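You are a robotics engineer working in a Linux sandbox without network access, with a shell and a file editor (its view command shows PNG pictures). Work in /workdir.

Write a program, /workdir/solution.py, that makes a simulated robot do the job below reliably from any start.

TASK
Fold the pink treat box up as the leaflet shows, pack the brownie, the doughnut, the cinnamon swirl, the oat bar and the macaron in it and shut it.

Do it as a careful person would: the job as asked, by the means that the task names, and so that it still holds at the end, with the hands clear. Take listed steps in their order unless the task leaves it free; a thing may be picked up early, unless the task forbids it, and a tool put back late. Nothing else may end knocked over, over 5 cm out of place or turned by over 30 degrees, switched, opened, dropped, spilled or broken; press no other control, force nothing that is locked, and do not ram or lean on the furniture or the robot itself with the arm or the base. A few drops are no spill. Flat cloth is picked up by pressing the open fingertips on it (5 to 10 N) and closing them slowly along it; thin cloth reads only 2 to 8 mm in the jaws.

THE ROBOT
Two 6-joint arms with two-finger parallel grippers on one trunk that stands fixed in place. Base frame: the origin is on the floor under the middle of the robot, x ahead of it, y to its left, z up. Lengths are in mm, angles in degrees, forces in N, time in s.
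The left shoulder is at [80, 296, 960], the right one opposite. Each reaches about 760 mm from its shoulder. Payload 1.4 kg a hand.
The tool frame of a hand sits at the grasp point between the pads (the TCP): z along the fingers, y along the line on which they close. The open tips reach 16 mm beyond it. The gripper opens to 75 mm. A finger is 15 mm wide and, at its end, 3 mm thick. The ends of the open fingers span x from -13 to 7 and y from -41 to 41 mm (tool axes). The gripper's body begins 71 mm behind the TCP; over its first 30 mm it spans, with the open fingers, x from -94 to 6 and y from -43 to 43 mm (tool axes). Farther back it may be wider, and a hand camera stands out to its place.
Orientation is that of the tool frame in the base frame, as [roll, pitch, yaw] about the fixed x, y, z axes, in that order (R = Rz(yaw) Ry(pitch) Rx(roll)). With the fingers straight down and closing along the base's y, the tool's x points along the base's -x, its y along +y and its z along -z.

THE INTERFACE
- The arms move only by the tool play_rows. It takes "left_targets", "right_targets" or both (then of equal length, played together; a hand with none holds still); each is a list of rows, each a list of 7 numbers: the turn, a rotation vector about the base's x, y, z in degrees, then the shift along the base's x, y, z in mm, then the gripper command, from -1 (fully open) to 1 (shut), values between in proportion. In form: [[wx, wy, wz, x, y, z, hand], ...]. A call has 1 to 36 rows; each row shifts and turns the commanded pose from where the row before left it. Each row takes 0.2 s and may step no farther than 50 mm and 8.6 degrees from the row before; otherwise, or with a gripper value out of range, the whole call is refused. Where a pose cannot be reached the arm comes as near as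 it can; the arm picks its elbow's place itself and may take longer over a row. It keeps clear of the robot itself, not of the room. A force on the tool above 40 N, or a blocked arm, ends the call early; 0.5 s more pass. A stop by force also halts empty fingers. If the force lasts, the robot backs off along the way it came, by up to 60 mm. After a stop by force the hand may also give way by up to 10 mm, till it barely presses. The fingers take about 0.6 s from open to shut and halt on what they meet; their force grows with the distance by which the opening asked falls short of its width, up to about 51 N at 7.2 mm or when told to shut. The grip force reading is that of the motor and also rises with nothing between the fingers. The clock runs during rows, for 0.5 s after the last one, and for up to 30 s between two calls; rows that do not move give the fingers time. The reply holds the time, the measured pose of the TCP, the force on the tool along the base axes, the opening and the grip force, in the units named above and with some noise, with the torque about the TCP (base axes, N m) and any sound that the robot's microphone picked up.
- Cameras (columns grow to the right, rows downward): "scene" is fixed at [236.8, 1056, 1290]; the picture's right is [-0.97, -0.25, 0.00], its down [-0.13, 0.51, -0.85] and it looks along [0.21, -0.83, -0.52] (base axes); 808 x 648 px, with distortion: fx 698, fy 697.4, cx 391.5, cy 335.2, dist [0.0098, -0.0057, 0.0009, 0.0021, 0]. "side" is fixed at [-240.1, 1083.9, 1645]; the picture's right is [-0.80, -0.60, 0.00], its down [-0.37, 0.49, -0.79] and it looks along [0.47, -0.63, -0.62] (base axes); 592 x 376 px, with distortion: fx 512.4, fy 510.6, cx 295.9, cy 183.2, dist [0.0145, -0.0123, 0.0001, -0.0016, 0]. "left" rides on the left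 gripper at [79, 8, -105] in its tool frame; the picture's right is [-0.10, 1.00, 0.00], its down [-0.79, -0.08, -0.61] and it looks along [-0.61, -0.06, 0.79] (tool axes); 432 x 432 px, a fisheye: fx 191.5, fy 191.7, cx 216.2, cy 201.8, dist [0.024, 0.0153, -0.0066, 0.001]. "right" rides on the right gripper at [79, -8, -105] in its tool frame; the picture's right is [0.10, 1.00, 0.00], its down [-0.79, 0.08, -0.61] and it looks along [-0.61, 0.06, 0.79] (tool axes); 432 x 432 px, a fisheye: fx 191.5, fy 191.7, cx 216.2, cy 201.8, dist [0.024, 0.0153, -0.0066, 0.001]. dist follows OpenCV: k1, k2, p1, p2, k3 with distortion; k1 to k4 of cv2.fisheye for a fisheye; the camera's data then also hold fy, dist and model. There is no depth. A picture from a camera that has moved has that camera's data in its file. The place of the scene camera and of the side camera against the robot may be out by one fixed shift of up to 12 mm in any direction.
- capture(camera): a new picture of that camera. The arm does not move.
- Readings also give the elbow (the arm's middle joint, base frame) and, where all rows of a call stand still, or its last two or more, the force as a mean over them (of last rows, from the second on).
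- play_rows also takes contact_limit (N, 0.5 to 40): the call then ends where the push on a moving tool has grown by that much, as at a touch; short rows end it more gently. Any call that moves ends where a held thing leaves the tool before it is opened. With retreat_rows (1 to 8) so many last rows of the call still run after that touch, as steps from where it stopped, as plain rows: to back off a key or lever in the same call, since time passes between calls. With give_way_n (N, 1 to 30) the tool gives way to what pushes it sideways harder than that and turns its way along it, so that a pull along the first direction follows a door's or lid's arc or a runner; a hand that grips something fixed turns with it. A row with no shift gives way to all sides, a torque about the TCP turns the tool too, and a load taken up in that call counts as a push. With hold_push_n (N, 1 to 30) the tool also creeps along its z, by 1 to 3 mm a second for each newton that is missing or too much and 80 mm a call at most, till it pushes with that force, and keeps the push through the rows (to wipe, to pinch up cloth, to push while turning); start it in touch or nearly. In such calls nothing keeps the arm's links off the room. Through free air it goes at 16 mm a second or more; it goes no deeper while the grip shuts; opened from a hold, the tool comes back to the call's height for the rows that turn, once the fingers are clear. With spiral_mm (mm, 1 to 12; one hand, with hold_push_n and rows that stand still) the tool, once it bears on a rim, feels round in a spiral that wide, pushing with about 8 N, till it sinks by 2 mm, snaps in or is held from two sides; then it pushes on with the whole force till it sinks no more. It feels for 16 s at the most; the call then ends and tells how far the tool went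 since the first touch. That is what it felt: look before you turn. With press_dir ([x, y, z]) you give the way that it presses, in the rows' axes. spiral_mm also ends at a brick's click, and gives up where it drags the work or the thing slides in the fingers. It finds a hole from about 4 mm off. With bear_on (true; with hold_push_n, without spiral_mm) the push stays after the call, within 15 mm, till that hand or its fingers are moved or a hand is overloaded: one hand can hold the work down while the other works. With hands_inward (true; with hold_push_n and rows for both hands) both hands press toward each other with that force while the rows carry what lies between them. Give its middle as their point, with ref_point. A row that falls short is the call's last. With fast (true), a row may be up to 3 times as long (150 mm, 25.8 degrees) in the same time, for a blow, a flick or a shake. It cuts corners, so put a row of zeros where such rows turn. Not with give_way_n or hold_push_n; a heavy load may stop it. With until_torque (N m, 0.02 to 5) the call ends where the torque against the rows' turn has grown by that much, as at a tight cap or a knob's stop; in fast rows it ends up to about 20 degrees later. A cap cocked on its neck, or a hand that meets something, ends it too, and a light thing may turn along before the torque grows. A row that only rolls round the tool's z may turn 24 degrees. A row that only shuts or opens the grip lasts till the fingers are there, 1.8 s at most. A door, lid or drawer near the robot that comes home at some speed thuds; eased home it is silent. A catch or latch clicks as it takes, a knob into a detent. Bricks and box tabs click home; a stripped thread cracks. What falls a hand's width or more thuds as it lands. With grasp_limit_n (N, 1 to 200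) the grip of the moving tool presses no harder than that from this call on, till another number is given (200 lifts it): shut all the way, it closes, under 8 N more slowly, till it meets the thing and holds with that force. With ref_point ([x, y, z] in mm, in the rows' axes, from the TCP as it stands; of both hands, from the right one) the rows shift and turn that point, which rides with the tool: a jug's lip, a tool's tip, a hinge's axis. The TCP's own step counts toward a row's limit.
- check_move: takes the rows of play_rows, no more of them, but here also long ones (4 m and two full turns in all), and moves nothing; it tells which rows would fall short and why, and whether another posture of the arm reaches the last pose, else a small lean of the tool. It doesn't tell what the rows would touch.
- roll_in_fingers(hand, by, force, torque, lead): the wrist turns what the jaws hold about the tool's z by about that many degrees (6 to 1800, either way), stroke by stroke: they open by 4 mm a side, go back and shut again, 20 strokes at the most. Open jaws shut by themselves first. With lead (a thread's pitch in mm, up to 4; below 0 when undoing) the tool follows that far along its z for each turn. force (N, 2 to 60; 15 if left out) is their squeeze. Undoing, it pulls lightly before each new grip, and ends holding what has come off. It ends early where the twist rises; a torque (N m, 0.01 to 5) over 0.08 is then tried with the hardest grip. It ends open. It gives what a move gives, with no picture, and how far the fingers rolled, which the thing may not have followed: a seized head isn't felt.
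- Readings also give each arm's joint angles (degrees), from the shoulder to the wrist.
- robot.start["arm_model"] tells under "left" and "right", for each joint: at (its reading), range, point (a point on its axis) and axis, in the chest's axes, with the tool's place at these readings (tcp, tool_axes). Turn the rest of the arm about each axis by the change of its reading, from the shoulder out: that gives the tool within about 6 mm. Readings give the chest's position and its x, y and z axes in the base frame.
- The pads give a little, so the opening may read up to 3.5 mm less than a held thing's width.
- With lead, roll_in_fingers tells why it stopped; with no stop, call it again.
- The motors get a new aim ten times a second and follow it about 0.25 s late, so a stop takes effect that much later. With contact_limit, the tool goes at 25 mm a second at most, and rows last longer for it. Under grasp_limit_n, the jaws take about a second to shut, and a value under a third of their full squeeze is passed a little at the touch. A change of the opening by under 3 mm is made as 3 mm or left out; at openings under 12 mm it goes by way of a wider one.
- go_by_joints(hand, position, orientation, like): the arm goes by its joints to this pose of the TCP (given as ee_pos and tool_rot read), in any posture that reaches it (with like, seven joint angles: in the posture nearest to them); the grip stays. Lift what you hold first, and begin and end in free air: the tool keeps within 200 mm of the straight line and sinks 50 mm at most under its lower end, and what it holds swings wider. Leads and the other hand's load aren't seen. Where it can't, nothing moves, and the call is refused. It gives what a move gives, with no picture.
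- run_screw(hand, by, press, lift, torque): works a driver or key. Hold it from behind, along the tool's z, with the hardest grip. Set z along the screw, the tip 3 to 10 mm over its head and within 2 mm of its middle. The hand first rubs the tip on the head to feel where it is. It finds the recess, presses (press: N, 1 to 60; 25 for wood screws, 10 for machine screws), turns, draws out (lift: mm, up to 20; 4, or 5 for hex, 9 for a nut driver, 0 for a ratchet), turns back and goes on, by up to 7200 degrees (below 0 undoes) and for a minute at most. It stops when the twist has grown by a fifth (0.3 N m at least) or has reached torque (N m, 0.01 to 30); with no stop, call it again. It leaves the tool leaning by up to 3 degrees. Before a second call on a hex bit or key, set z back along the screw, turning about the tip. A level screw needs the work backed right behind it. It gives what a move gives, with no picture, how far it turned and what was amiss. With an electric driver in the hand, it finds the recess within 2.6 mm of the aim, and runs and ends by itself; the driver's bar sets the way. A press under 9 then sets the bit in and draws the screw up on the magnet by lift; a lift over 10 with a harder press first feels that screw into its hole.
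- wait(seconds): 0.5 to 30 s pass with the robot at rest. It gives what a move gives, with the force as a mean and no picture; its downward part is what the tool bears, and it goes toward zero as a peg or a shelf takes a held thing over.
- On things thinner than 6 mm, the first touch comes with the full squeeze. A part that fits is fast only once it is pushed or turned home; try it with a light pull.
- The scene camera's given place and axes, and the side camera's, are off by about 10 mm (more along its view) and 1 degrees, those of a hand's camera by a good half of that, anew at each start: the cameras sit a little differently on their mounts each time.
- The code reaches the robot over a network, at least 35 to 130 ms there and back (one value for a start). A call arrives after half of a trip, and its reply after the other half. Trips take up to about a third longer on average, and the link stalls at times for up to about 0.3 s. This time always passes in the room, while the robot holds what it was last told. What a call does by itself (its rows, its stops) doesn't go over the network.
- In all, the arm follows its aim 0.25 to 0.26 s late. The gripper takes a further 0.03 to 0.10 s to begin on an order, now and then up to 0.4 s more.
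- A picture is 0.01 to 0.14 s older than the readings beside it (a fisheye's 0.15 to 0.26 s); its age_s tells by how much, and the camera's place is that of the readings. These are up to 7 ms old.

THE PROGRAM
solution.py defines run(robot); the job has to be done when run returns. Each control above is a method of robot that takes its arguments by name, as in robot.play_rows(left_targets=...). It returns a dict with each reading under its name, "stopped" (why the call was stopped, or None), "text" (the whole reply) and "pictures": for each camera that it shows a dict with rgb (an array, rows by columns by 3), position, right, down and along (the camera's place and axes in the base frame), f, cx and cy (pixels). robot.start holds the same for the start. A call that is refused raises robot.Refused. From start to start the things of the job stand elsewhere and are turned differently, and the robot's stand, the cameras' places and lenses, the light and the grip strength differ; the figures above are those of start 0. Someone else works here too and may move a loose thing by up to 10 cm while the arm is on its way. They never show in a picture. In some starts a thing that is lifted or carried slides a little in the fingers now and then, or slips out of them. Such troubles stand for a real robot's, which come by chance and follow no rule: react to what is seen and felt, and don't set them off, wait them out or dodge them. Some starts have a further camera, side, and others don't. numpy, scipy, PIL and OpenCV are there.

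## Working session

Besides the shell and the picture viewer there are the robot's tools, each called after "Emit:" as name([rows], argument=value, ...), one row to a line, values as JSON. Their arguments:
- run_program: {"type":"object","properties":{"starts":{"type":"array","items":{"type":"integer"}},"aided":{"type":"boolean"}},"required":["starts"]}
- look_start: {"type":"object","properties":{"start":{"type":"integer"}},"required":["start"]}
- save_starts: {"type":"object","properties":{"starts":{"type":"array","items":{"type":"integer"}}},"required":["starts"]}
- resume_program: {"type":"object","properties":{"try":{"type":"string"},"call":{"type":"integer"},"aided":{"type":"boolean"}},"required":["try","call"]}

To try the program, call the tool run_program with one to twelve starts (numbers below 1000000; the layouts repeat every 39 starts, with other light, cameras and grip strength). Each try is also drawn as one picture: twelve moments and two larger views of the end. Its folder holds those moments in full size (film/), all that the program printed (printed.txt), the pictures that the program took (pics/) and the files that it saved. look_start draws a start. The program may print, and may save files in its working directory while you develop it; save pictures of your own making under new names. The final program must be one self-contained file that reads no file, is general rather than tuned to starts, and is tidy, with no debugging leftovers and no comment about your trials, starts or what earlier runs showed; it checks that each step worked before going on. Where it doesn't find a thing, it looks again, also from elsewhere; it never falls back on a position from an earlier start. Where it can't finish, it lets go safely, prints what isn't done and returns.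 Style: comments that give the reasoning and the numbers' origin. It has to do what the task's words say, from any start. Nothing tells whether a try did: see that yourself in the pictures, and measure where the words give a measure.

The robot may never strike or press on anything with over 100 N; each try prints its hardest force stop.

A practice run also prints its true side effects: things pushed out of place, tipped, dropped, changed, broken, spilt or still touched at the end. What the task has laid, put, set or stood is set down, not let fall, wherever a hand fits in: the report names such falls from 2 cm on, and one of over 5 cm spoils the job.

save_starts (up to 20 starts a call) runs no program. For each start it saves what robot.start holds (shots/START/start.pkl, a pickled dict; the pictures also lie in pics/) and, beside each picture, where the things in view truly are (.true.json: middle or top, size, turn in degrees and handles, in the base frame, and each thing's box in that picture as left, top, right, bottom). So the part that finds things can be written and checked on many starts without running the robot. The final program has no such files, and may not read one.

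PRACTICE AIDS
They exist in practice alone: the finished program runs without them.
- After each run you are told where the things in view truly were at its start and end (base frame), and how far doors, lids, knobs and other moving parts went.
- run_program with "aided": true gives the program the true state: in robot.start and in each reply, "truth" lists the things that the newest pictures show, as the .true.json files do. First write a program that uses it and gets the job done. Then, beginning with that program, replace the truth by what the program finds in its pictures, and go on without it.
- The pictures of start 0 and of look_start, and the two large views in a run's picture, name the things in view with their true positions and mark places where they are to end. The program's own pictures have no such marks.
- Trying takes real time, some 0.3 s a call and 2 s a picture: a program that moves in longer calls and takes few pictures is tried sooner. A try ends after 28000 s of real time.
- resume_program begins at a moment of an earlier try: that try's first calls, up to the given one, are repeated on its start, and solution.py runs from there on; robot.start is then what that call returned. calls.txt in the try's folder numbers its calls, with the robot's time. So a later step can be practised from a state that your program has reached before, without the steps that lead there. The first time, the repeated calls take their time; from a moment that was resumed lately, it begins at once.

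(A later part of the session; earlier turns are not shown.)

```bash
cd /workdir && cat dev/fold2.py
```

```text
from calib import *
L='left'; R='right'
sd=lambda d:np.sin(np.radians(d)); cd=lambda d:np.cos(np.radians(d))
gap=lambda b,h=L: b.r[h+'_finger_gap']
KQ=np.radians(V(250,400,300,30,18,12))
def load(T,pt,F,h=L):
    q=ik(h,T)[0]; return fk(h,q+jac(h,q,pt)[:3].T@F*.0573/KQ)[0]
def relocate(b,h=L): b.B=level(b.now(h)@inv(seen(b,h)))
def way(b,pts,h=L,**kw): return b.tpath([{h:(T,G(g))} for T,g in pts],**kw)
class Hinge:
    def __init__(s,b,az,p,sg,hand=L): s.b=b; s.h=pose(turn(EZ,az),V(*p,0)); s.s=sg; s.hand=hand; s.tz=b.TZ[hand]
    def pin(s,g): return V(0,s.s*(g/2+1),s.tz)
    def out(s,g): return V(0,-s.s*g/2,s.tz)
    def T(s,phi,u,z,pt,cant=0): return s.b.B@s.h@at(turn(EY,-phi)@turn(EX,cant)@ori(90*s.s),(u,0,z),pt)
    def P(s,phi,u,z,pt,fz,fu=0): return load(s.T(phi,u,z-.2*fz,pt),pt,(s.b.B@s.h)[:3,:3]@V(fu,0,-fz),s.hand)
    def where(s,pt): return app(inv(s.b.B@s.h)@s.b.now(s.hand),pt)
    def say(s,tag):
        b=s.b; h=s.hand; g=gap(b,h); M=(b.B@s.h)[:3,:3].T
        log(f"{b.r['time']:.0f} {tag}: pin{s.where(s.pin(g))} out{s.where(s.out(g))[::2]} F{(M@b.r[h+'_ft_force'])[::2]} g{g}/{b.r[h+'_gripper_force']}",b.state())
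def hinge(b,az,p,keys,hand=L):
    Hs=[Hinge(b,az,p,s,hand) for s in (1,-1)]
    m=[min(ik(hand,H.T(k[0],k[1],k[2],TIP,*k[3:]))[1] for k in keys) for H in Hs]
    if max(m)<5: log('margins',np.array(m))
    return Hs[int(np.argmax(m))]
def hover(h,T,z):
    """tips straight above, at height z, leaning no more than the reach needs"""
    p=app(T,TIP); p[2]=max(p[2],740+z); v=T[:3,2]; az=np.degrees(np.arctan2(*(p-MOUNT[h])[1::-1]))
    U=turn(np.cross(v,-EZ)+1e-9,np.degrees(np.arccos(np.clip(-v[2],-1,1))))@T[:3,:3]
    c=[at(turn(V(sd(az),-cd(az),0),l)@turn(EZ,y)@U,p) for l in range(0,61,5) for y in (0,-8,8,-16,16,-30,30)]
    return next((T for T in c if ik(h,T)[1]>9),max(c,key=lambda T:ik(h,T)[1]))
def travel(b,T,g,h=L,z=80):
    A=b.aim(h); up=hover(h,A,z); pts=[]
    Q=[ik(h,X)[0] for X in (A,up,hover(h,T,z),T)]
    for i,(q0,q1) in enumerate(zip(Q,Q[1:])):
        n=int(np.abs(q1-q0).max()/7.5)+1; p0,p1=(app(fk(h,q)[0],TIP) for q in (q0,q1))
        for k in np.arange(1,n+1)/n:
            X=fk(h,q0+(q1-q0)*k)[0]; d=p0+(p1-p0)*k-app(X,TIP)
            X=pose(p=d if i!=1 else (0,0,max(0,d[2])))@X
            pts.append((fk(h,np.clip(ik(h,X)[0],np.minimum(LO+4,Q[3]),np.maximum(HI-4,Q[3])))[0],g if i else gap(b,h)))
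    way(b,pts,h,step=45,dstep=8.4,grasp_limit_n=200)
def letgo(b,H,phi):
    g=gap(b); c,_,z=H.where(H.pin(g)); z=max(3,z); g1=min(g+8,75); g2=min(g+20,75)
    way(b,[(H.P(phi,c,z,H.pin(g),5),g1),(H.P(phi,c,z,H.pin(g1),2),g2),(H.T(phi,c-3,z+5,H.pin(g2)),g2),(H.T(phi,c-5,z+12,H.pin(g2)),g2)],step=12); H.say('let go')
def stroke(b,H,W,top,n,f=20):
    g=W+10; o=H.out(g)
    travel(b,H.T(-6,W+5,25,o),g,z=H.clear); relocate(b); H.clear=30
    way(b,[(H.T(-6,W+5,4,o),g),(H.T(-6,W+5,-.7,o),g),(H.T(-6,W-6,-.7,o),g)],step=6)
    u=H.where(o)[0]; b.B=b.B@H.h@pose(p=(min(0,u-W+.5),0,0))@inv(H.h)
    way(b,[(H.P(-3.5,W-1,0,o,f*k,-3),g) for k in (.3,.7,1)],step=6)
    c=H.where(H.pin(g))[0]
    way(b,[(H.P(-2.5,c+3,3,H.pin(g-3),f,-3),g-25)]*3,dstep=2,grasp_limit_n=n); H.say('bite')
    p=H.pin(gap(b)); c=H.where(p)[0]
    way(b,[(H.P(x,c,3,p,f*(1-max(0,x-30)/50),-3),g-25) for x in np.arange(0,top+1,3.5)],dstep=5); H.say('top')
    letgo(b,H,top)
def lift(b,H,W,n):
    H.clear=80; stroke(b,H,W,32,15)
    for i in range(2):
        stroke(b,H,W,46,20)
        if angles(b)[n]>17: break
def pinch(b,H,W,th,phi=0):
    z=5; g=W*cd(th)+14; d=W*sd(th)+1.5-z
    way(b,[(H.T(phi,W*cd(th)+7,z+14,H.out(g)),g)],step=30); relocate(b)
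    way(b,[(H.T(phi,W*cd(th)+7,z,H.out(g)),g)]+[(H.T(phi,W*cd(th)+7,z,H.out(g)),0)]*3,grasp_limit_n=25); H.say('nip')
    for t in (th+10,th+25,65,90):
        k=(d*cd(t-phi)+3)/sd(t-phi)
        way(b,[(H.T(phi,W*cd(t)+1.5,W*sd(t)+1.5-d-3,H.out(k)),0)],step=8)
    H.say('up'); return d+3
def overfold(b,H,W,d,top,phi=0):
    pt=V(0,0,H.tz+W-d); c=H.where(pt)[0]; e=.6*(top-12)-85
    way(b,[(H.T(x,c,1.5,pt),0) for x in np.linspace(phi,top-90,9)]); H.say('over')
    way(b,[(H.T(x,c,2,pt),0) for x in np.linspace(top-90,0,7)]+[(H.T(0,c,2,pt),74)]*2,dstep=8.4,grasp_limit_n=200); H.say('free')
def flatten(b,H,W,n,top=160,hold=4,f=14,r=26):
    relocate(b); th=angles(b)[n]; c=W*cd(th)+9-74; p=H.pin(74)
    way(b,[(H.T(5,c,30,p),74),(H.T(5,c,8,p),74)]+[(H.P(5,c,3,p,f*k),74) for k in (0,.4,.7,1)],step=15); H.say('pin')
    c=H.where(p)[0]
    def st(a,k=1):
        u,z=r*cd(a)-c,r*sd(a)-1.5; g=74+k*(np.hypot(u,z)-75); return H.P(5+k*(np.degrees(np.arctan2(z,u))-5),c,3,H.pin(g),f),g
    way(b,[st(90,k) for k in np.linspace(0,1,8)[1:]]+[st(a) for a in np.linspace(90,top,9)[1:]]); H.say('flat')
    if hold: b.take(b.robot.wait(seconds=hold))
    T,g=st(90)
    way(b,[st(a) for a in np.linspace(top,90,6)[1:]]+[(H.P(20,c,3,H.pin(66),f/2),66),(H.P(15,c,3,H.pin(70),3),70),(H.T(10,c,8,H.pin(70)),70),(H.T(3,c+15,30,H.pin(70)),70)]); H.say('rest')
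FLAPS={'IW':(-90,(0,-139),51.5),'RS':(0,(96.5,0),53.5),'LS':(180,(-96.5,0),53.5),'RW':(0,(92,215),45),'FL':(90,(0,280),44),'LW':(180,(-92,215),45)}
def flap(b,n):
    az,p,W=FLAPS[n]; log('==',n)
    return hinge(b,az,p,[(-6,25,25),(46,15,22),(47,-25,25),(0,0,45)]),W
def side(b,n):
    H,W=flap(b,n); lift(b,H,W,n)
    d=pinch(b,H,W,angles(b)[n]); overfold(b,H,W,d,132); flatten(b,H,W,n)
def ear(b,n,top=155,f=10):
    sx=1 if n[0]=='R' else -1; sy=1 if n[1]=='B' else -1; A=angles(b); S=n[0]+'S'
    def T(e,s,up=0,side=84):
        F=frames({S:84,n:e})[n]; M=np.c_[V(0,s,0),np.cross(V(-sx,0,0),V(0,s,0)),V(-sx,0,0)]
        return b.B@pose(p=(sx*40*(cd(side)-cd(84)),0,0))@F@at(M,(sx*(148.5-24+up),sy*(75.7+(51 if s*sy>0 else 40)),1.5),V(-3,0,b.TZ[L]))
    m=[min(ik(L,T(e,s))[1] for e in np.linspace(0,top,12)) for s in (1,-1)]; s=(1,-1)[int(np.argmax(m))]; log('==',n,np.array(m))
    travel(b,T(A.get(n,0),s,40,A[S]),40); relocate(b); A=angles(b); e0=A.get(n,0)
    way(b,[(T(e0,s,0,A[S]),40)]+[(T(e0,s),0)]*5,grasp_limit_n=30)
    way(b,[(load(T(x,s),V(0,0,0),V(0,0,-np.interp(x,[20,90],[7,f]))),0) for x in np.linspace(e0,top,20)],dstep=8.4)
    way(b,[(T(x,s),0) for x in np.linspace(top,80,10)]+[(T(80,s),30)]*2+[(T(80,s,35),30)],dstep=8.4); log(b.state())
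def drag(b,n,x,y,yaw):
    sx=1 if n=='RS' else -1; A=angles(b); B1=pose(turn(EZ,yaw),V(x,y,740))
    def Tl(s,up=0): return frames(A)[n]@at(np.c_[V(0,s,0),np.cross(V(-sx,0,0),V(0,s,0)),V(-sx,0,0)],(sx*(150-25+up),0,1.5),V(-3,0,b.TZ[L]))
    m=[min(ik(L,B@Tl(s))[1] for B in (b.B,B1)) for s in (1,-1)]; s=(1,-1)[int(np.argmax(m))]; log('drag',np.array(m))
    travel(b,b.B@Tl(s,40),40); relocate(b)
    way(b,[(b.B@Tl(s),40)]+[(b.B@Tl(s),0)]*2,grasp_limit_n=25)
    D=inv(b.B)@B1; a=rotvec(D[:3,:3])[2]
    way(b,[(b.B@pose(turn(EZ,a*k),D[:3,3]*k)@Tl(s),0) for k in np.linspace(0,1,10)]+[(B1@Tl(s),40)]*2+[(B1@Tl(s,40),40)],grasp_limit_n=25); log(b.state()); relocate(b)
def touch(b,h=L,p=(0,0)):
    az=np.degrees(np.arctan2(*(app(b.B,V(*p,0))-MOUNT[h])[1::-1])); M=inv(b.B)[:3,:3]@ori(az,0 if h==L else 12,az)
    travel(b,b.B@at(M,(*p,25)),0,h); relocate(b,h); way(b,[(b.B@at(M,(*p,z)),0) for z in (8,4,1,-1)],h)
    S=seen(b,h); log('tip',h,app(S,V(7,0,16))[2]-3+16,app(S,V(-13,0,16))[2]-3+16,b.r[h+'_ft_force'],app(inv(b.B)@b.now(h),TIP)[2]-3+16)
def start(robot,k):
    b=CBot(robot,CAL[k]); b.TZ={L:16,R:16}; b.cap('scene'); b.B=b.box(); return b

def pin_base(b,p=(0,8),f=18):
    M=ori(0,25,-90)
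    travel(b,b.B@at(M,(*p,40)),0); relocate(b)
    way(b,[(b.B@at(M,(*p,8)),0)]+[(load(b.B@at(M,(*p,3-.2*f*k)),TIP,V(0,0,-f*k)),0) for k in (0,.25,.5,.75,1)],step=12); b.rep('pin','l')
def front(b):
    pin_base(b)
    H=hinge(b,-90,(0,-79),[(-35,120,5),(-35,-20,75),(0,0,15,20)],R); p=H.pin(0)
    travel(b,H.T(-35,125,40,p),0,R); relocate(b,R)
    way(b,[(H.T(-35,u,z,p),0) for u,z in ((122,7),(101,7),(92,22),(68,32))],R,step=10); H.say('under')
    for c in np.linspace(30,106,12).reshape(3,4):
        way(b,[(H.T(-35,74*cd(a),1.5+74*sd(a),p),0) for a in c],R); H.say(f'arc {c[-1]:.0f}')
    b.cap('scene')
    for a,phi,g in [(150,-30,10),(170,-25,30),(190,-15,45),(210,-5,45)]:
        way(b,[(H.T(phi,-3+32*cd(a),55+32*sd(a),H.pin(g),cant(b,H,phi)),g)],R,step=6,dstep=4); H.say(f'roll {a}')
    b.cap('scene')
    for z,g in [(30,38),(22,28),(15,18),(15,8)]:
        way(b,[(H.T(0,-3,z,TIP,cant(b,H,0)),g)]*2,R,step=6,dstep=4); H.say(f'shut {g}')
    b.cap('scene')
    way(b,[(H.T(0,-3,15,TIP,cant(b,H,0)),50)]*3+[(H.T(-10,-3,75,TIP,cant(b,H,0)),50)],R); H.say('off'); b.cap('scene')
def cant(b,H,phi):
    return next(c for c in (0,5,-5,10,-10,15,-15,20,-20,25,-25,30,-30,35,-35) if ik(H.hand,H.T(phi,-10,60,TIP,c))[1]>5)
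```

```bash
cd /workdir && cat dev/bot.py dev/kin.py dev/model.py
```

```text
from kin import *
import pickle, time
LOG = open('log.txt', 'w')
def log(*a): print(*a, file=LOG, flush=True)
SHORT = {'front wall':'FW','wall top':'WT','inner wall':'IW','left front ear':'LFE','right front ear':'RFE','left back ear':'LBE','right back ear':'RBE','left side':'LS','right side':'RS','back wall':'BW','lid':'LID','lid flap':'FL','left lid wing':'LW','right lid wing':'RW'}
class Bot:
    def __init__(s, robot):
        s.robot = robot; s.truth = {}; s.pics = []; s.hist = []; s.take(robot.start)
        s.cmd = {h: s.meas(h) for h in MOUNT}
        s.grip = {h: 1 - 2 * min(75, s.r[h + '_finger_gap']) / 75 for h in MOUNT}
    def take(s, r):
        if 'left_ee_pos' in r: s.r = r
        for k, v in r.items():
            if not (k.startswith(('left_', 'right_', 'chest', 'stop')) or 'joints allow' in k or k in ('stopped', 'text', 'time', 'truth', 'pictures', 'arm_model', 'taken')): log('  !', k, ':', v)
        s.fresh = {t['name']: t for t in r.get('truth') or []}
        s.truth.update(s.fresh)
        return r
    def meas(s, h): return pose(Rot.from_euler('xyz', s.r[h + '_tool_rot'], degrees=True).as_matrix(), s.r[h + '_ee_pos'])
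    def box(s):
        b = s.truth['pink treat box']; return pose(turn(EZ, b['yaw']), V(b['centre'][0], b['centre'][1], 740))
    def state(s):
        b = s.fresh.get('pink treat box')
        o = 'box %d,%d,%d,%d,t%d ' % (*b['centre'], b['yaw'], b['tilt']) if b else ''
        return o + ' '.join(f"{v}={s.fresh['pink treat box '+k]['now']:.0f}" for k, v in SHORT.items() if 'pink treat box ' + k in s.fresh and abs(s.fresh['pink treat box '+k]['now'])>.4)
    def rep(s, tag, hands='lr'):
        o = f"{s.r['time']:.1f} {tag}: "
        for h in MOUNT:
            if h[0] in hands:
                m = s.meas(h)
                o += f"{h[0]} p{m[:3,3]} e{m[:3,3]-s.cmd[h][:3,3]} r{rotvec(m[:3,:3]@s.cmd[h][:3,:3].T)} F{np.array(s.r[h+'_ft_force'])} g{s.r[h+'_finger_gap']} | "
        log(o + s.state(), s.r['stopped'] or '', *[f'{k[:22]}:{str(v)[-75:]}' for k, v in s.r.items() if 'sound' in k or 'heard' in k])
    def cap(s, cam, tag=''):
        r = s.take(s.robot.capture(camera=cam)); p = dict(r['pictures'][cam])
        p.update(cam=cam, tag=tag, truth=dict(s.truth), fresh=list(s.fresh), meas={h: s.meas(h) for h in MOUNT}, cmd=dict(s.cmd), r={k: v for k, v in s.r.items() if k not in ('pictures', 'truth')})
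        s.pics.append(p); return p
    def save(s): pickle.dump(s.pics, open('pics.pkl', 'wb')); pickle.dump(s.hist, open('hist.pkl', 'wb'))
    def path(s, way, step=25, dstep=7, **kw):
        """way: list of dicts hand -> pose or (pose, grip)"""
        hands = sorted({h for w in way for h in w}); rows = {h: [] for h in hands}
        for w in way:
            d = {}
            for h in hands:
                t = w.get(h, s.cmd[h])
                if isinstance(t, tuple): t, s.grip[h] = t
                d[h] = t
            gap = lambda h: np.r_[rotvec(d[h][:3, :3] @ s.cmd[h][:3, :3].T), d[h][:3, 3] - s.cmd[h][:3, 3]]
            n = max(1, *[int(np.ceil(max(np.linalg.norm(gap(h)[:3]) / dstep, np.linalg.norm(gap(h)[3:]) / step))) for h in hands])
            for h in hands:
                for k in range(n, 0, -1):
                    x = np.round(gap(h) / k, 1)
                    s.cmd[h] = pose(Rot.from_rotvec(np.radians(x[:3])).as_matrix() @ s.cmd[h][:3, :3], s.cmd[h][:3, 3] + x[3:])
                    rows[h].append(list(map(float, np.r_[x, s.grip[h]])))
        for i in range(0, len(rows[hands[0]]), 36):
            r = s.take(s.robot.play_rows(**{h + '_targets': rows[h][i:i + 36] for h in hands}, **kw))
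            s.hist.append(({h: s.meas(h) for h in MOUNT}, dict(s.cmd), {k: v for k, v in r.items() if 'ft_' in k}))
            if r['stopped'] or any(' hand ' in k for k in r):
                log('STOP', (r['stopped'] or '')[:80])
                for h in hands: s.cmd[h] = s.meas(h)
                if getattr(s,'strict',0): log(s.state()); s.cap('scene'); s.save(); raise SystemExit
                break
        return r
    def go(s, h, T, grip=None, **kw): return s.path([{h: T if grip is None else (T, grip)}], **kw)
    def shift(s, h, d, grip=None, **kw): return s.go(h, pose(p=d) @ s.cmd[h], grip, **kw)

CAL = {3: {'left': V(-0.08,-0.44,0.43,-2.14,-1.3,1.99,-5.95,3.64,0.47,0.32,1.69,-0.89,0.22,-0.08,-0.04), 'right': V(-0.74,0.37,0.27,-0.33,-0.84,1.29,-8.47,6.68,-0.67,6.39,-3.74,-7.4,-0.18,0.31,0.44)},
 1: {'left': V(-0.26, -0.25, 0.41, -0.11, 1.04, -0.95, -0.53, -0.1, 0.51, 5.07, -1.57, -4.12, 0.1, -0.09, -0.05), 'right': V(0.9, -0.57, 0.94, -0.1, -1.55, 2.3, 4.01, -1.81, 4.27, 8.63, -5.97, 6.35, -0.63, -0.01, 0.16)},
 21: {'left': V(-.55,-.73,.26,-3.01,2.8,1.04,-13.4,-5.3,-3), 'right': V(.06,.54,.15,.09,-1.21,-3.74,0,3.1,1.3)}}
CAL[1]={'left':V(-0.29, -0.16, 0.25, 0.0, 1.06, -0.98, -0.48, -0.03, 0.41, 5.33, -1.4, -4.26, 0.05, -0.11, -0.08),'right':V(0.9, -0.6, 0.63, -0.38, -1.52, 2.24, 3.49, -4.17, -3.51, 6.82, -5.03, -0.53, 0.03, 0.0, 0.17)}
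TIP = V(0, 0, 16)
def at(R, p, tip=TIP): return pose(R, np.asarray(p, float) - R @ tip)
class CBot(Bot):
    """works in true poses"""
    def __init__(s, robot, off):
        Bot.__init__(s, robot); s.off = off
    def true(s, h, T): return pose(p=s.off[h][6:9]) @ fk(h, ik(h, T)[0] + s.off[h][:6])[0]
    def now(s, h): return s.true(h, s.meas(h))
    def aim(s, h): return s.true(h, s.cmd[h])
    def raw(s, h, T):
        q, m = ik(h, pose(p=-s.off[h][6:9]) @ T)
        if m < 0: log('UNREACH', h, q, m)
        return fk(h, q - s.off[h][:6])[0]
    def tpath(s, way, **kw):
        return s.path([{h: ((s.raw(h, t[0]), t[1]) if isinstance(t, tuple) else s.raw(h, t)) for h, t in w.items()} for w in way], **kw)
    def to(s, h, *Ts, grip=None, **kw): return s.tpath([{h: T if grip is None else (T, grip)} for T in Ts], **kw)
    def by(s, h, d, **kw): return s.to(h, pose(p=d) @ s.aim(h), **kw)
    def say(s, tag, h, B, tip=TIP):
        R = B[:3, :3].T
        log(f"{tag}: aim{app(inv(B)@s.aim(h),tip)} is{app(inv(B)@s.now(h),tip)} F{R@np.array(s.r.get(h+'_mean force',s.r[h+'_ft_force']))} g{s.r[h+'_finger_gap']}/{s.r[h+'_gripper_force']}N", s.state(), s.r['stopped'] or '', *[f'{k[:22]}:{str(v)[-75:]}' for k, v in s.r.items() if 'sound' in k or 'heard' in k])

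def G(mm): return float(np.clip(1 - 2 * mm / 75, -1, 1))
import numpy as np
from scipy.spatial.transform import Rotation as Rot
np.set_printoptions(precision=1, suppress=True, linewidth=200)
V = lambda *a: np.array(a, float)
EX, EY, EZ = np.eye(3)
MOUNT = {'left': V(60, 300, 960), 'right': V(60, -300, 960)}
LO = V(-148, -88, 2, -88, -88, -118); HI = V(148, 118, 175, 88, 88, 118)
def unit(v): return v / np.linalg.norm(v)
def turn(axis, deg): return Rot.from_rotvec(unit(np.asarray(axis, float)) * np.radians(deg)).as_matrix()
def pose(R=np.eye(3), p=(0, 0, 0)):
    T = np.eye(4); T[:3, :3] = R; T[:3, 3] = p; return T
def inv(T): return pose(T[:3, :3].T, -T[:3, :3].T @ T[:3, 3])
def app(T, p): return np.asarray(p, float) @ T[:3, :3].T + T[:3, 3]
def rotvec(R): return np.degrees(Rot.from_matrix(R).as_rotvec())
def ik(hand, T):
    x, z = T[:3, 0], T[:3, 2]
    w = T[:3, 3] - 166.3 * z - 44 * x - MOUNT[hand]
    az = np.arctan2(w[1], w[0])
    r = V(np.cos(az), np.sin(az), 0); n = V(-r[1], r[0], 0)
    side = np.arcsin(np.clip(z @ n, -1, 1))
    e3 = np.arctan2(z @ r, -z[2]) - np.pi / 2
    u, v = w @ r - 20 - 74 * np.cos(e3), w[2] - 74 * np.sin(e3)
    d = np.hypot(u, v)
    c = (d * d - 264 ** 2 - 252.2 ** 2) / (2 * 264 * 252.2)
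    bend = np.arccos(np.clip(c, -1, 1))
    e1 = np.arctan2(v, u) + np.arctan2(252.2 * np.sin(bend), 264 + 252.2 * np.cos(bend))
    x0 = np.sin(e3) * r - np.cos(e3) * EZ
    roll = np.arctan2(np.cross(x0, x) @ z, x0 @ x)
    q2 = 90 - np.degrees(e1); q3 = np.degrees(bend) + 13.76
    q = V(np.degrees(az), q2, q3, 90 - np.degrees(e3) - q2 - q3, np.degrees(side), np.degrees(roll))
    margin = min((q - LO).min(), (HI - q).min(), (516.2 - d) / 2)
    return q, margin
def fk(hand, q):
    az = np.radians(q[0]); r = V(np.cos(az), np.sin(az), 0); n = V(-r[1], r[0], 0)
    dirn = lambda e: np.cos(np.radians(e)) * r + np.sin(np.radians(e)) * EZ
    s = MOUNT[hand] + 20 * r
    el = s + 264 * dirn(90 - q[1]); j4 = el + 252.2 * dirn(103.76 - q[1] - q[2])
    e3 = 90 - q[1] - q[2] - q[3]; w = j4 + 74 * dirn(e3)
    z = np.cos(np.radians(q[4])) * dirn(e3) + np.sin(np.radians(q[4])) * n
    x = turn(z, q[5]) @ dirn(e3 - 90)
    return pose(np.c_[x, np.cross(z, x), z], w + 166.3 * z + 44 * x), [s, el, j4, w]
def canon(hand, j):
    j = np.array(j); s = -1 if hand == 'left' else 1
    return V(s * j[0], j[1], j[3], j[4], s * (90 - j[5]), s * j[6])
DOWN = np.diag([-1., 1, -1])
def ori(yaw=0, lean=0, toward=0):
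    """fingers down, turned by yaw, then the fingers' direction leaned toward the azimuth `toward`"""
    t = np.radians(toward)
    return turn(V(np.sin(t), -np.cos(t), 0), lean) @ turn(EZ, yaw) @ DOWN
def jac(hand, q, point=(0, 0, 0)):
    """per degree of each joint: shift (mm) of a tool point and turn (deg)"""
    T = fk(hand, q)[0]; Ts = [fk(hand, q + .01 * e)[0] for e in np.eye(6)]
    return np.array([np.r_[app(U, point) - app(T, point), rotvec(U[:3, :3] @ T[:3, :3].T)] for U in Ts]).T * 100
from cam import *
from scipy.ndimage import map_coordinates, gaussian_filter1d
def mirror(poly): return [(-x, y) for x, y in poly[::-1]]
def flip(poly): return [(x, -y) for x, y in poly[::-1]]
def sym(half): return half + mirror(half)
SIDE = [(96.5, -75.7), (150, -75.7), (150, 75.7), (96.5, 75.7)]
EAR = [(99.5, 75.7), (148.5, 75.7), (148.5, 117.5), (139, 136), (99.5, 136)]
WING = [(92, 138), (103.5, 141), (114.6, 150.5), (125.8, 166.5), (137, 189), (137, 256.5), (92, 272.3)]
# name: parent, hinge point, hinge axis, outline (ccw)
PANELS = {
 'B': (None, None, None, sym([(96.5, -79), (96.5, 79)])),
 'RS': ('B', (96.5, 0), -EY, SIDE), 'LS': ('B', (-96.5, 0), EY, mirror(SIDE)),
 'RBE': ('RS', (0, 75.7), EX, EAR), 'LBE': ('LS', (0, 75.7), EX, mirror(EAR)),
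 'RFE': ('RS', (0, -75.7), -EX, flip(EAR)), 'LFE': ('LS', (0, -75.7), -EX, flip(mirror(EAR))),
 'FW': ('B', (0, -79), -EX, sym([(98, -132.3), (98, -79)])),
 'WT': ('FW', (0, -132.3), -EX, sym([(93, -139), (93, -132.3)])),
 'IW': ('WT', (0, -139), -EX, sym([(36, -190.5), (38, -193), (68, -193), (70, -190.5), (90.5, -190.5), (93, -139)])),
 'BW': ('B', (0, 79), EX, sym([(96.5, 79), (96.5, 132.2)])),
 'LID': ('BW', (0, 132.2), EX, sym([(92, 132.2), (92, 280)])),
 'RW': ('LID', (92, 0), -EY, WING), 'LW': ('LID', (-92, 0), EY, mirror(WING)),
 'FL': ('LID', (0, 280), EX, sym([(87, 280), (75, 324)])),
}
SLOT = [(35, -74.5), (35, -70.3), (71, -70.3), (71, -74.5)]
def frames(ang):
    F = {'B': np.eye(4)}
    for n, (par, h, ax, _) in PANELS.items():
        if par:
            R = turn(ax, ang.get(n, 0)); c = V(*h, 1.5)
            F[n] = F[par] @ pose(R, c - R @ c)
    return F
def samples(step=4.):
    out = {}
    for n, (_, _, _, poly) in PANELS.items():
        P, N = [], []
        for pl in [poly] + ([SLOT, mirror(SLOT)] if n == 'B' else []):
            pl = np.array(pl, float)
            for a, b in zip(pl, np.roll(pl, -1, 0)):
                L = np.linalg.norm(b - a); k = int(round(L / step))
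                for t in (np.arange(k) + .5) / max(k, 1):
                    P.append(a + t * (b - a)); N.append(V(b[1] - a[1], a[0] - b[0]) / L)
        out[n] = (np.c_[P, np.full(len(P), 1.5)], np.c_[N, np.zeros(len(P))])
    return out
SAMPLES = samples()
def inside(poly, x, y, grow=0):
    pl = np.array(poly, float); pl = pl[np.sort(cv2.convexHull(pl.astype(np.float32), returnPoints=False)[:, 0])]
    e = np.roll(pl, -1, 0) - pl; e /= np.linalg.norm(e, axis=1, keepdims=True)
    return ((x[:, None] - pl[:, 0]) * e[:, 1] - (y[:, None] - pl[:, 1]) * e[:, 0] < grow).all(1)
def hits(F, eye, P, own):
    """distance from the eye, along the rays to P, of the first other panel"""
    best = np.full(len(P), np.inf); D = P - eye; D /= np.linalg.norm(D, axis=1, keepdims=True)
    for i, n in enumerate(PANELS):
        Ti = inv(F[n]); e = app(Ti, eye); d = D @ Ti[:3, :3].T
        t = ((3 if e[2] > 1.5 else 0) - e[2]) / np.where(np.abs(d[:, 2]) < 1e-9, 1e-9, d[:, 2])
        ok = (t > 0) & (own != i) & inside(PANELS[n][3], e[0] + t * d[:, 0], e[1] + t * d[:, 1])
        best = np.where(ok, np.minimum(best, t), best)
    return best
def visible_edges(ang, eye):
    """own panel index, point and outward normal in flat coordinates, and whether card lies behind"""
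    F = frames(ang); own, P, N, W, Wn = [], [], [], [], []
    for i, n in enumerate(PANELS):
        p, nr = SAMPLES[n]; e = app(inv(F[n]), eye)
        p = p + V(0, 0, 1.5 if e[2] > 1.5 else -1.5)
        ok = np.abs(e[2] - 1.5) > .12 * np.linalg.norm(p - e, axis=1)
        p, nr = p[ok], nr[ok]
        own.append(np.full(len(p), i)); P.append(p); N.append(nr); W.append(app(F[n], p)); Wn.append(nr @ F[n][:3, :3].T)
    own, P, N, W, Wn = map(np.concatenate, (own, P, N, W, Wn))
    dist = np.linalg.norm(W - eye, axis=1)
    seen = hits(F, eye, W - 1.5 * Wn, own) > dist - 2
    behind = hits(F, eye, W + 1.2 * Wn, own) - dist
    return own[seen], P[seen], N[seen], behind[seen]
def place(ang, own, P):
    F = frames(ang); M = np.array([F[n] for n in PANELS])[own]
    return np.einsum('nij,nj->ni', M[:, :3, :3], P) + M[:, :3, 3]
def pinkness(p):
    if 'pink' not in p:
        im = cv2.GaussianBlur(p['rgb'].astype(np.float32), (0, 0), .7) + 2
        u, v, l = np.log(im[..., 0] / im[..., 1]), np.log(im[..., 2] / im[..., 1]), im[..., 0]
        m = (u > .25) & (u < .65) & (np.abs(v) < .18) & (l > 90)
        u0, v0, l0 = (np.median(a[m]) for a in (u, v, l)) if m.sum() > 50 else (.42, 0, 160)
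        sg = lambda x: 1 / (1 + np.exp(np.clip(-x, -30, 30)))
        p['pink'] = (sg((u - u0 + .2) / .04) * sg((u0 + .38 - u) / .06) * sg((v - v0 + .2) / .04) * sg((np.log(l / l0) + .85) / .1)).astype(np.float32)
        p['soft'] = im / l0
    return p['pink']
def sample(im, uv): return cv2.remap(im, uv[..., 0].astype(np.float32), uv[..., 1].astype(np.float32), cv2.INTER_LINEAR)
def usable(p):
    if 'ok' not in p:
        h, w = p['rgb'].shape[:2]; m = np.zeros((h, w), np.float32); m[4:-4, 4:-4] = 1
        if p['model'] == 'fisheye':
            y, x = np.mgrid[:h, :w]; m[np.hypot(x - p['cx'], y - p['cy']) > 217] = 0
            g = p['r'][p['cam'] + '_finger_gap'] / 2; CT = inv(cam_pose(p)) @ p['meas'][p['cam']]
            k = np.zeros((h, w), np.uint8)
            for s in (-1, 1):
                pts = [(7, s * g, 16), (7, s * (g + 4), 16), (7, s * g, -60), (7, s * (g + 24), -50), (7, s * (g + 24), -70),(-90,s*g,-70)]
                cv2.fillConvexPoly(k, cv2.convexHull(project(p, app(CT, pts)).astype(np.int32)), 1)
            k[290:, 120:340] = 1
            m[cv2.dilate(k, np.ones((19, 19))) > 0] = 0
        p['ok'] = m
    return p['ok']
def match(p, CB, ang, reach):
    own, P, N, behind = visible_edges(ang, inv(CB)[:3, 3])
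    k = np.isinf(behind); own, P, N = own[k], P[k], N[k]
    f = lambda Q: project(p, app(CB, place(ang, own, Q)))
    uv = f(P); t = f(P + np.cross(EZ, N) * .5) - uv; n = np.c_[t[:, 1], -t[:, 0]]
    n *= (np.sign(((f(P + N * .5) - uv) * n).sum(1)) / (np.linalg.norm(n, axis=1) + 1e-9))[:, None]
    k = (sample(usable(p), uv[None])[0] > .99) & (app(CB, place(ang, own, P))[:, 2] > 5)
    own, P, uv, n = own[k], P[k], uv[k], n[k]
    if len(P) == 0: return own, P, uv, n, np.zeros(0)
    s = np.arange(-reach - 3, reach + 3.01, .5); line = uv[:, None] + s[None, :, None] * n[:, None]
    pk = sample(pinkness(p), line); col = sample(p['soft'], line)
    col = np.concatenate([col * .5, 1.5 * (col[..., :1] - col[..., 1:2])], -1)
    g = np.linalg.norm(col[:, 7:-5] - col[:, 5:-7], axis=2); s = s[6:-6]
    drop = np.clip(np.minimum(pk[:, :-12], pk[:, 2:-10]) - np.minimum(pk[:, 9:-3], pk[:, 11:-1]), 0, 1)
    j = (np.sqrt(g) * drop * np.exp(-.5 * (s / reach) ** 2)).argmax(1); r = np.arange(len(j)); good = drop[r, j]
    for _ in range(3):
        j = np.clip(j, 1, len(s) - 2); j = j + np.stack([g[r, j - 1], g[r, j], g[r, j + 1]]).argmax(0) - 1
    j = np.clip(j, 1, len(s) - 2); a, b, c = g[r, j - 1], g[r, j], g[r, j + 1]
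    off = s[j] + .5 * np.clip(.5 * (a - c) / np.minimum(a - 2 * b + c, -1e-6), -1, 1)
    return own, P, uv + off[:, None] * n, n, (good > .3) * 1.
def twist(x): return pose(Rot.from_rotvec(np.radians(x[:3])).as_matrix(), x[3:6])
def fit_camera(p, CB, ang, reaches=(25, 18, 12, 8, 5, 3, 3)):
    x = np.zeros(6); sig = V(4, 4, 4, 15, 15, 15)
    for reach in reaches:
        own, P, tg, n, w0 = match(p, twist(x) @ CB, ang, reach); W = app(CB, place(ang, own, P))
        res = lambda x: ((project(p, app(twist(x), W)) - tg) * n).sum(1)
        for it in range(5):
            r = res(x); J = np.stack([(res(x + 1e-2 * e) - r) / 1e-2 for e in np.eye(6)], 1)
            sc = max(.5, reach / (2 + it)); w = w0 / (1 + (r / sc) ** 2) ** 2 / sc ** 2
            x = x - np.linalg.solve(J.T @ (J * w[:, None]) + np.diag(sig ** -2.), J.T @ (w * r) + x / sig ** 2)
    r = res(x)
    return twist(x) @ CB, (own, P, tg, n, w0, r)
def draw(p, CB, ang, z=2, m=None):
    im = cv2.resize(p['rgb'], None, fx=z, fy=z, interpolation=cv2.INTER_CUBIC)
    own, P, N, behind = visible_edges(ang, inv(CB)[:3, 3]); W = app(CB, place(ang, own, P))
    for (u, v), b, w in zip(project(p, W), behind, W):
        if w[2] > 0 and abs(u) < 3000 and abs(v) < 3000: cv2.circle(im, (int(((u + .5) * z - .5) * 16), int(((v + .5) * z - .5) * 16)), 14, (0, 0, 255) if np.isinf(b) else (0, 255, 255), -1, cv2.LINE_AA, 4)
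    return im
```

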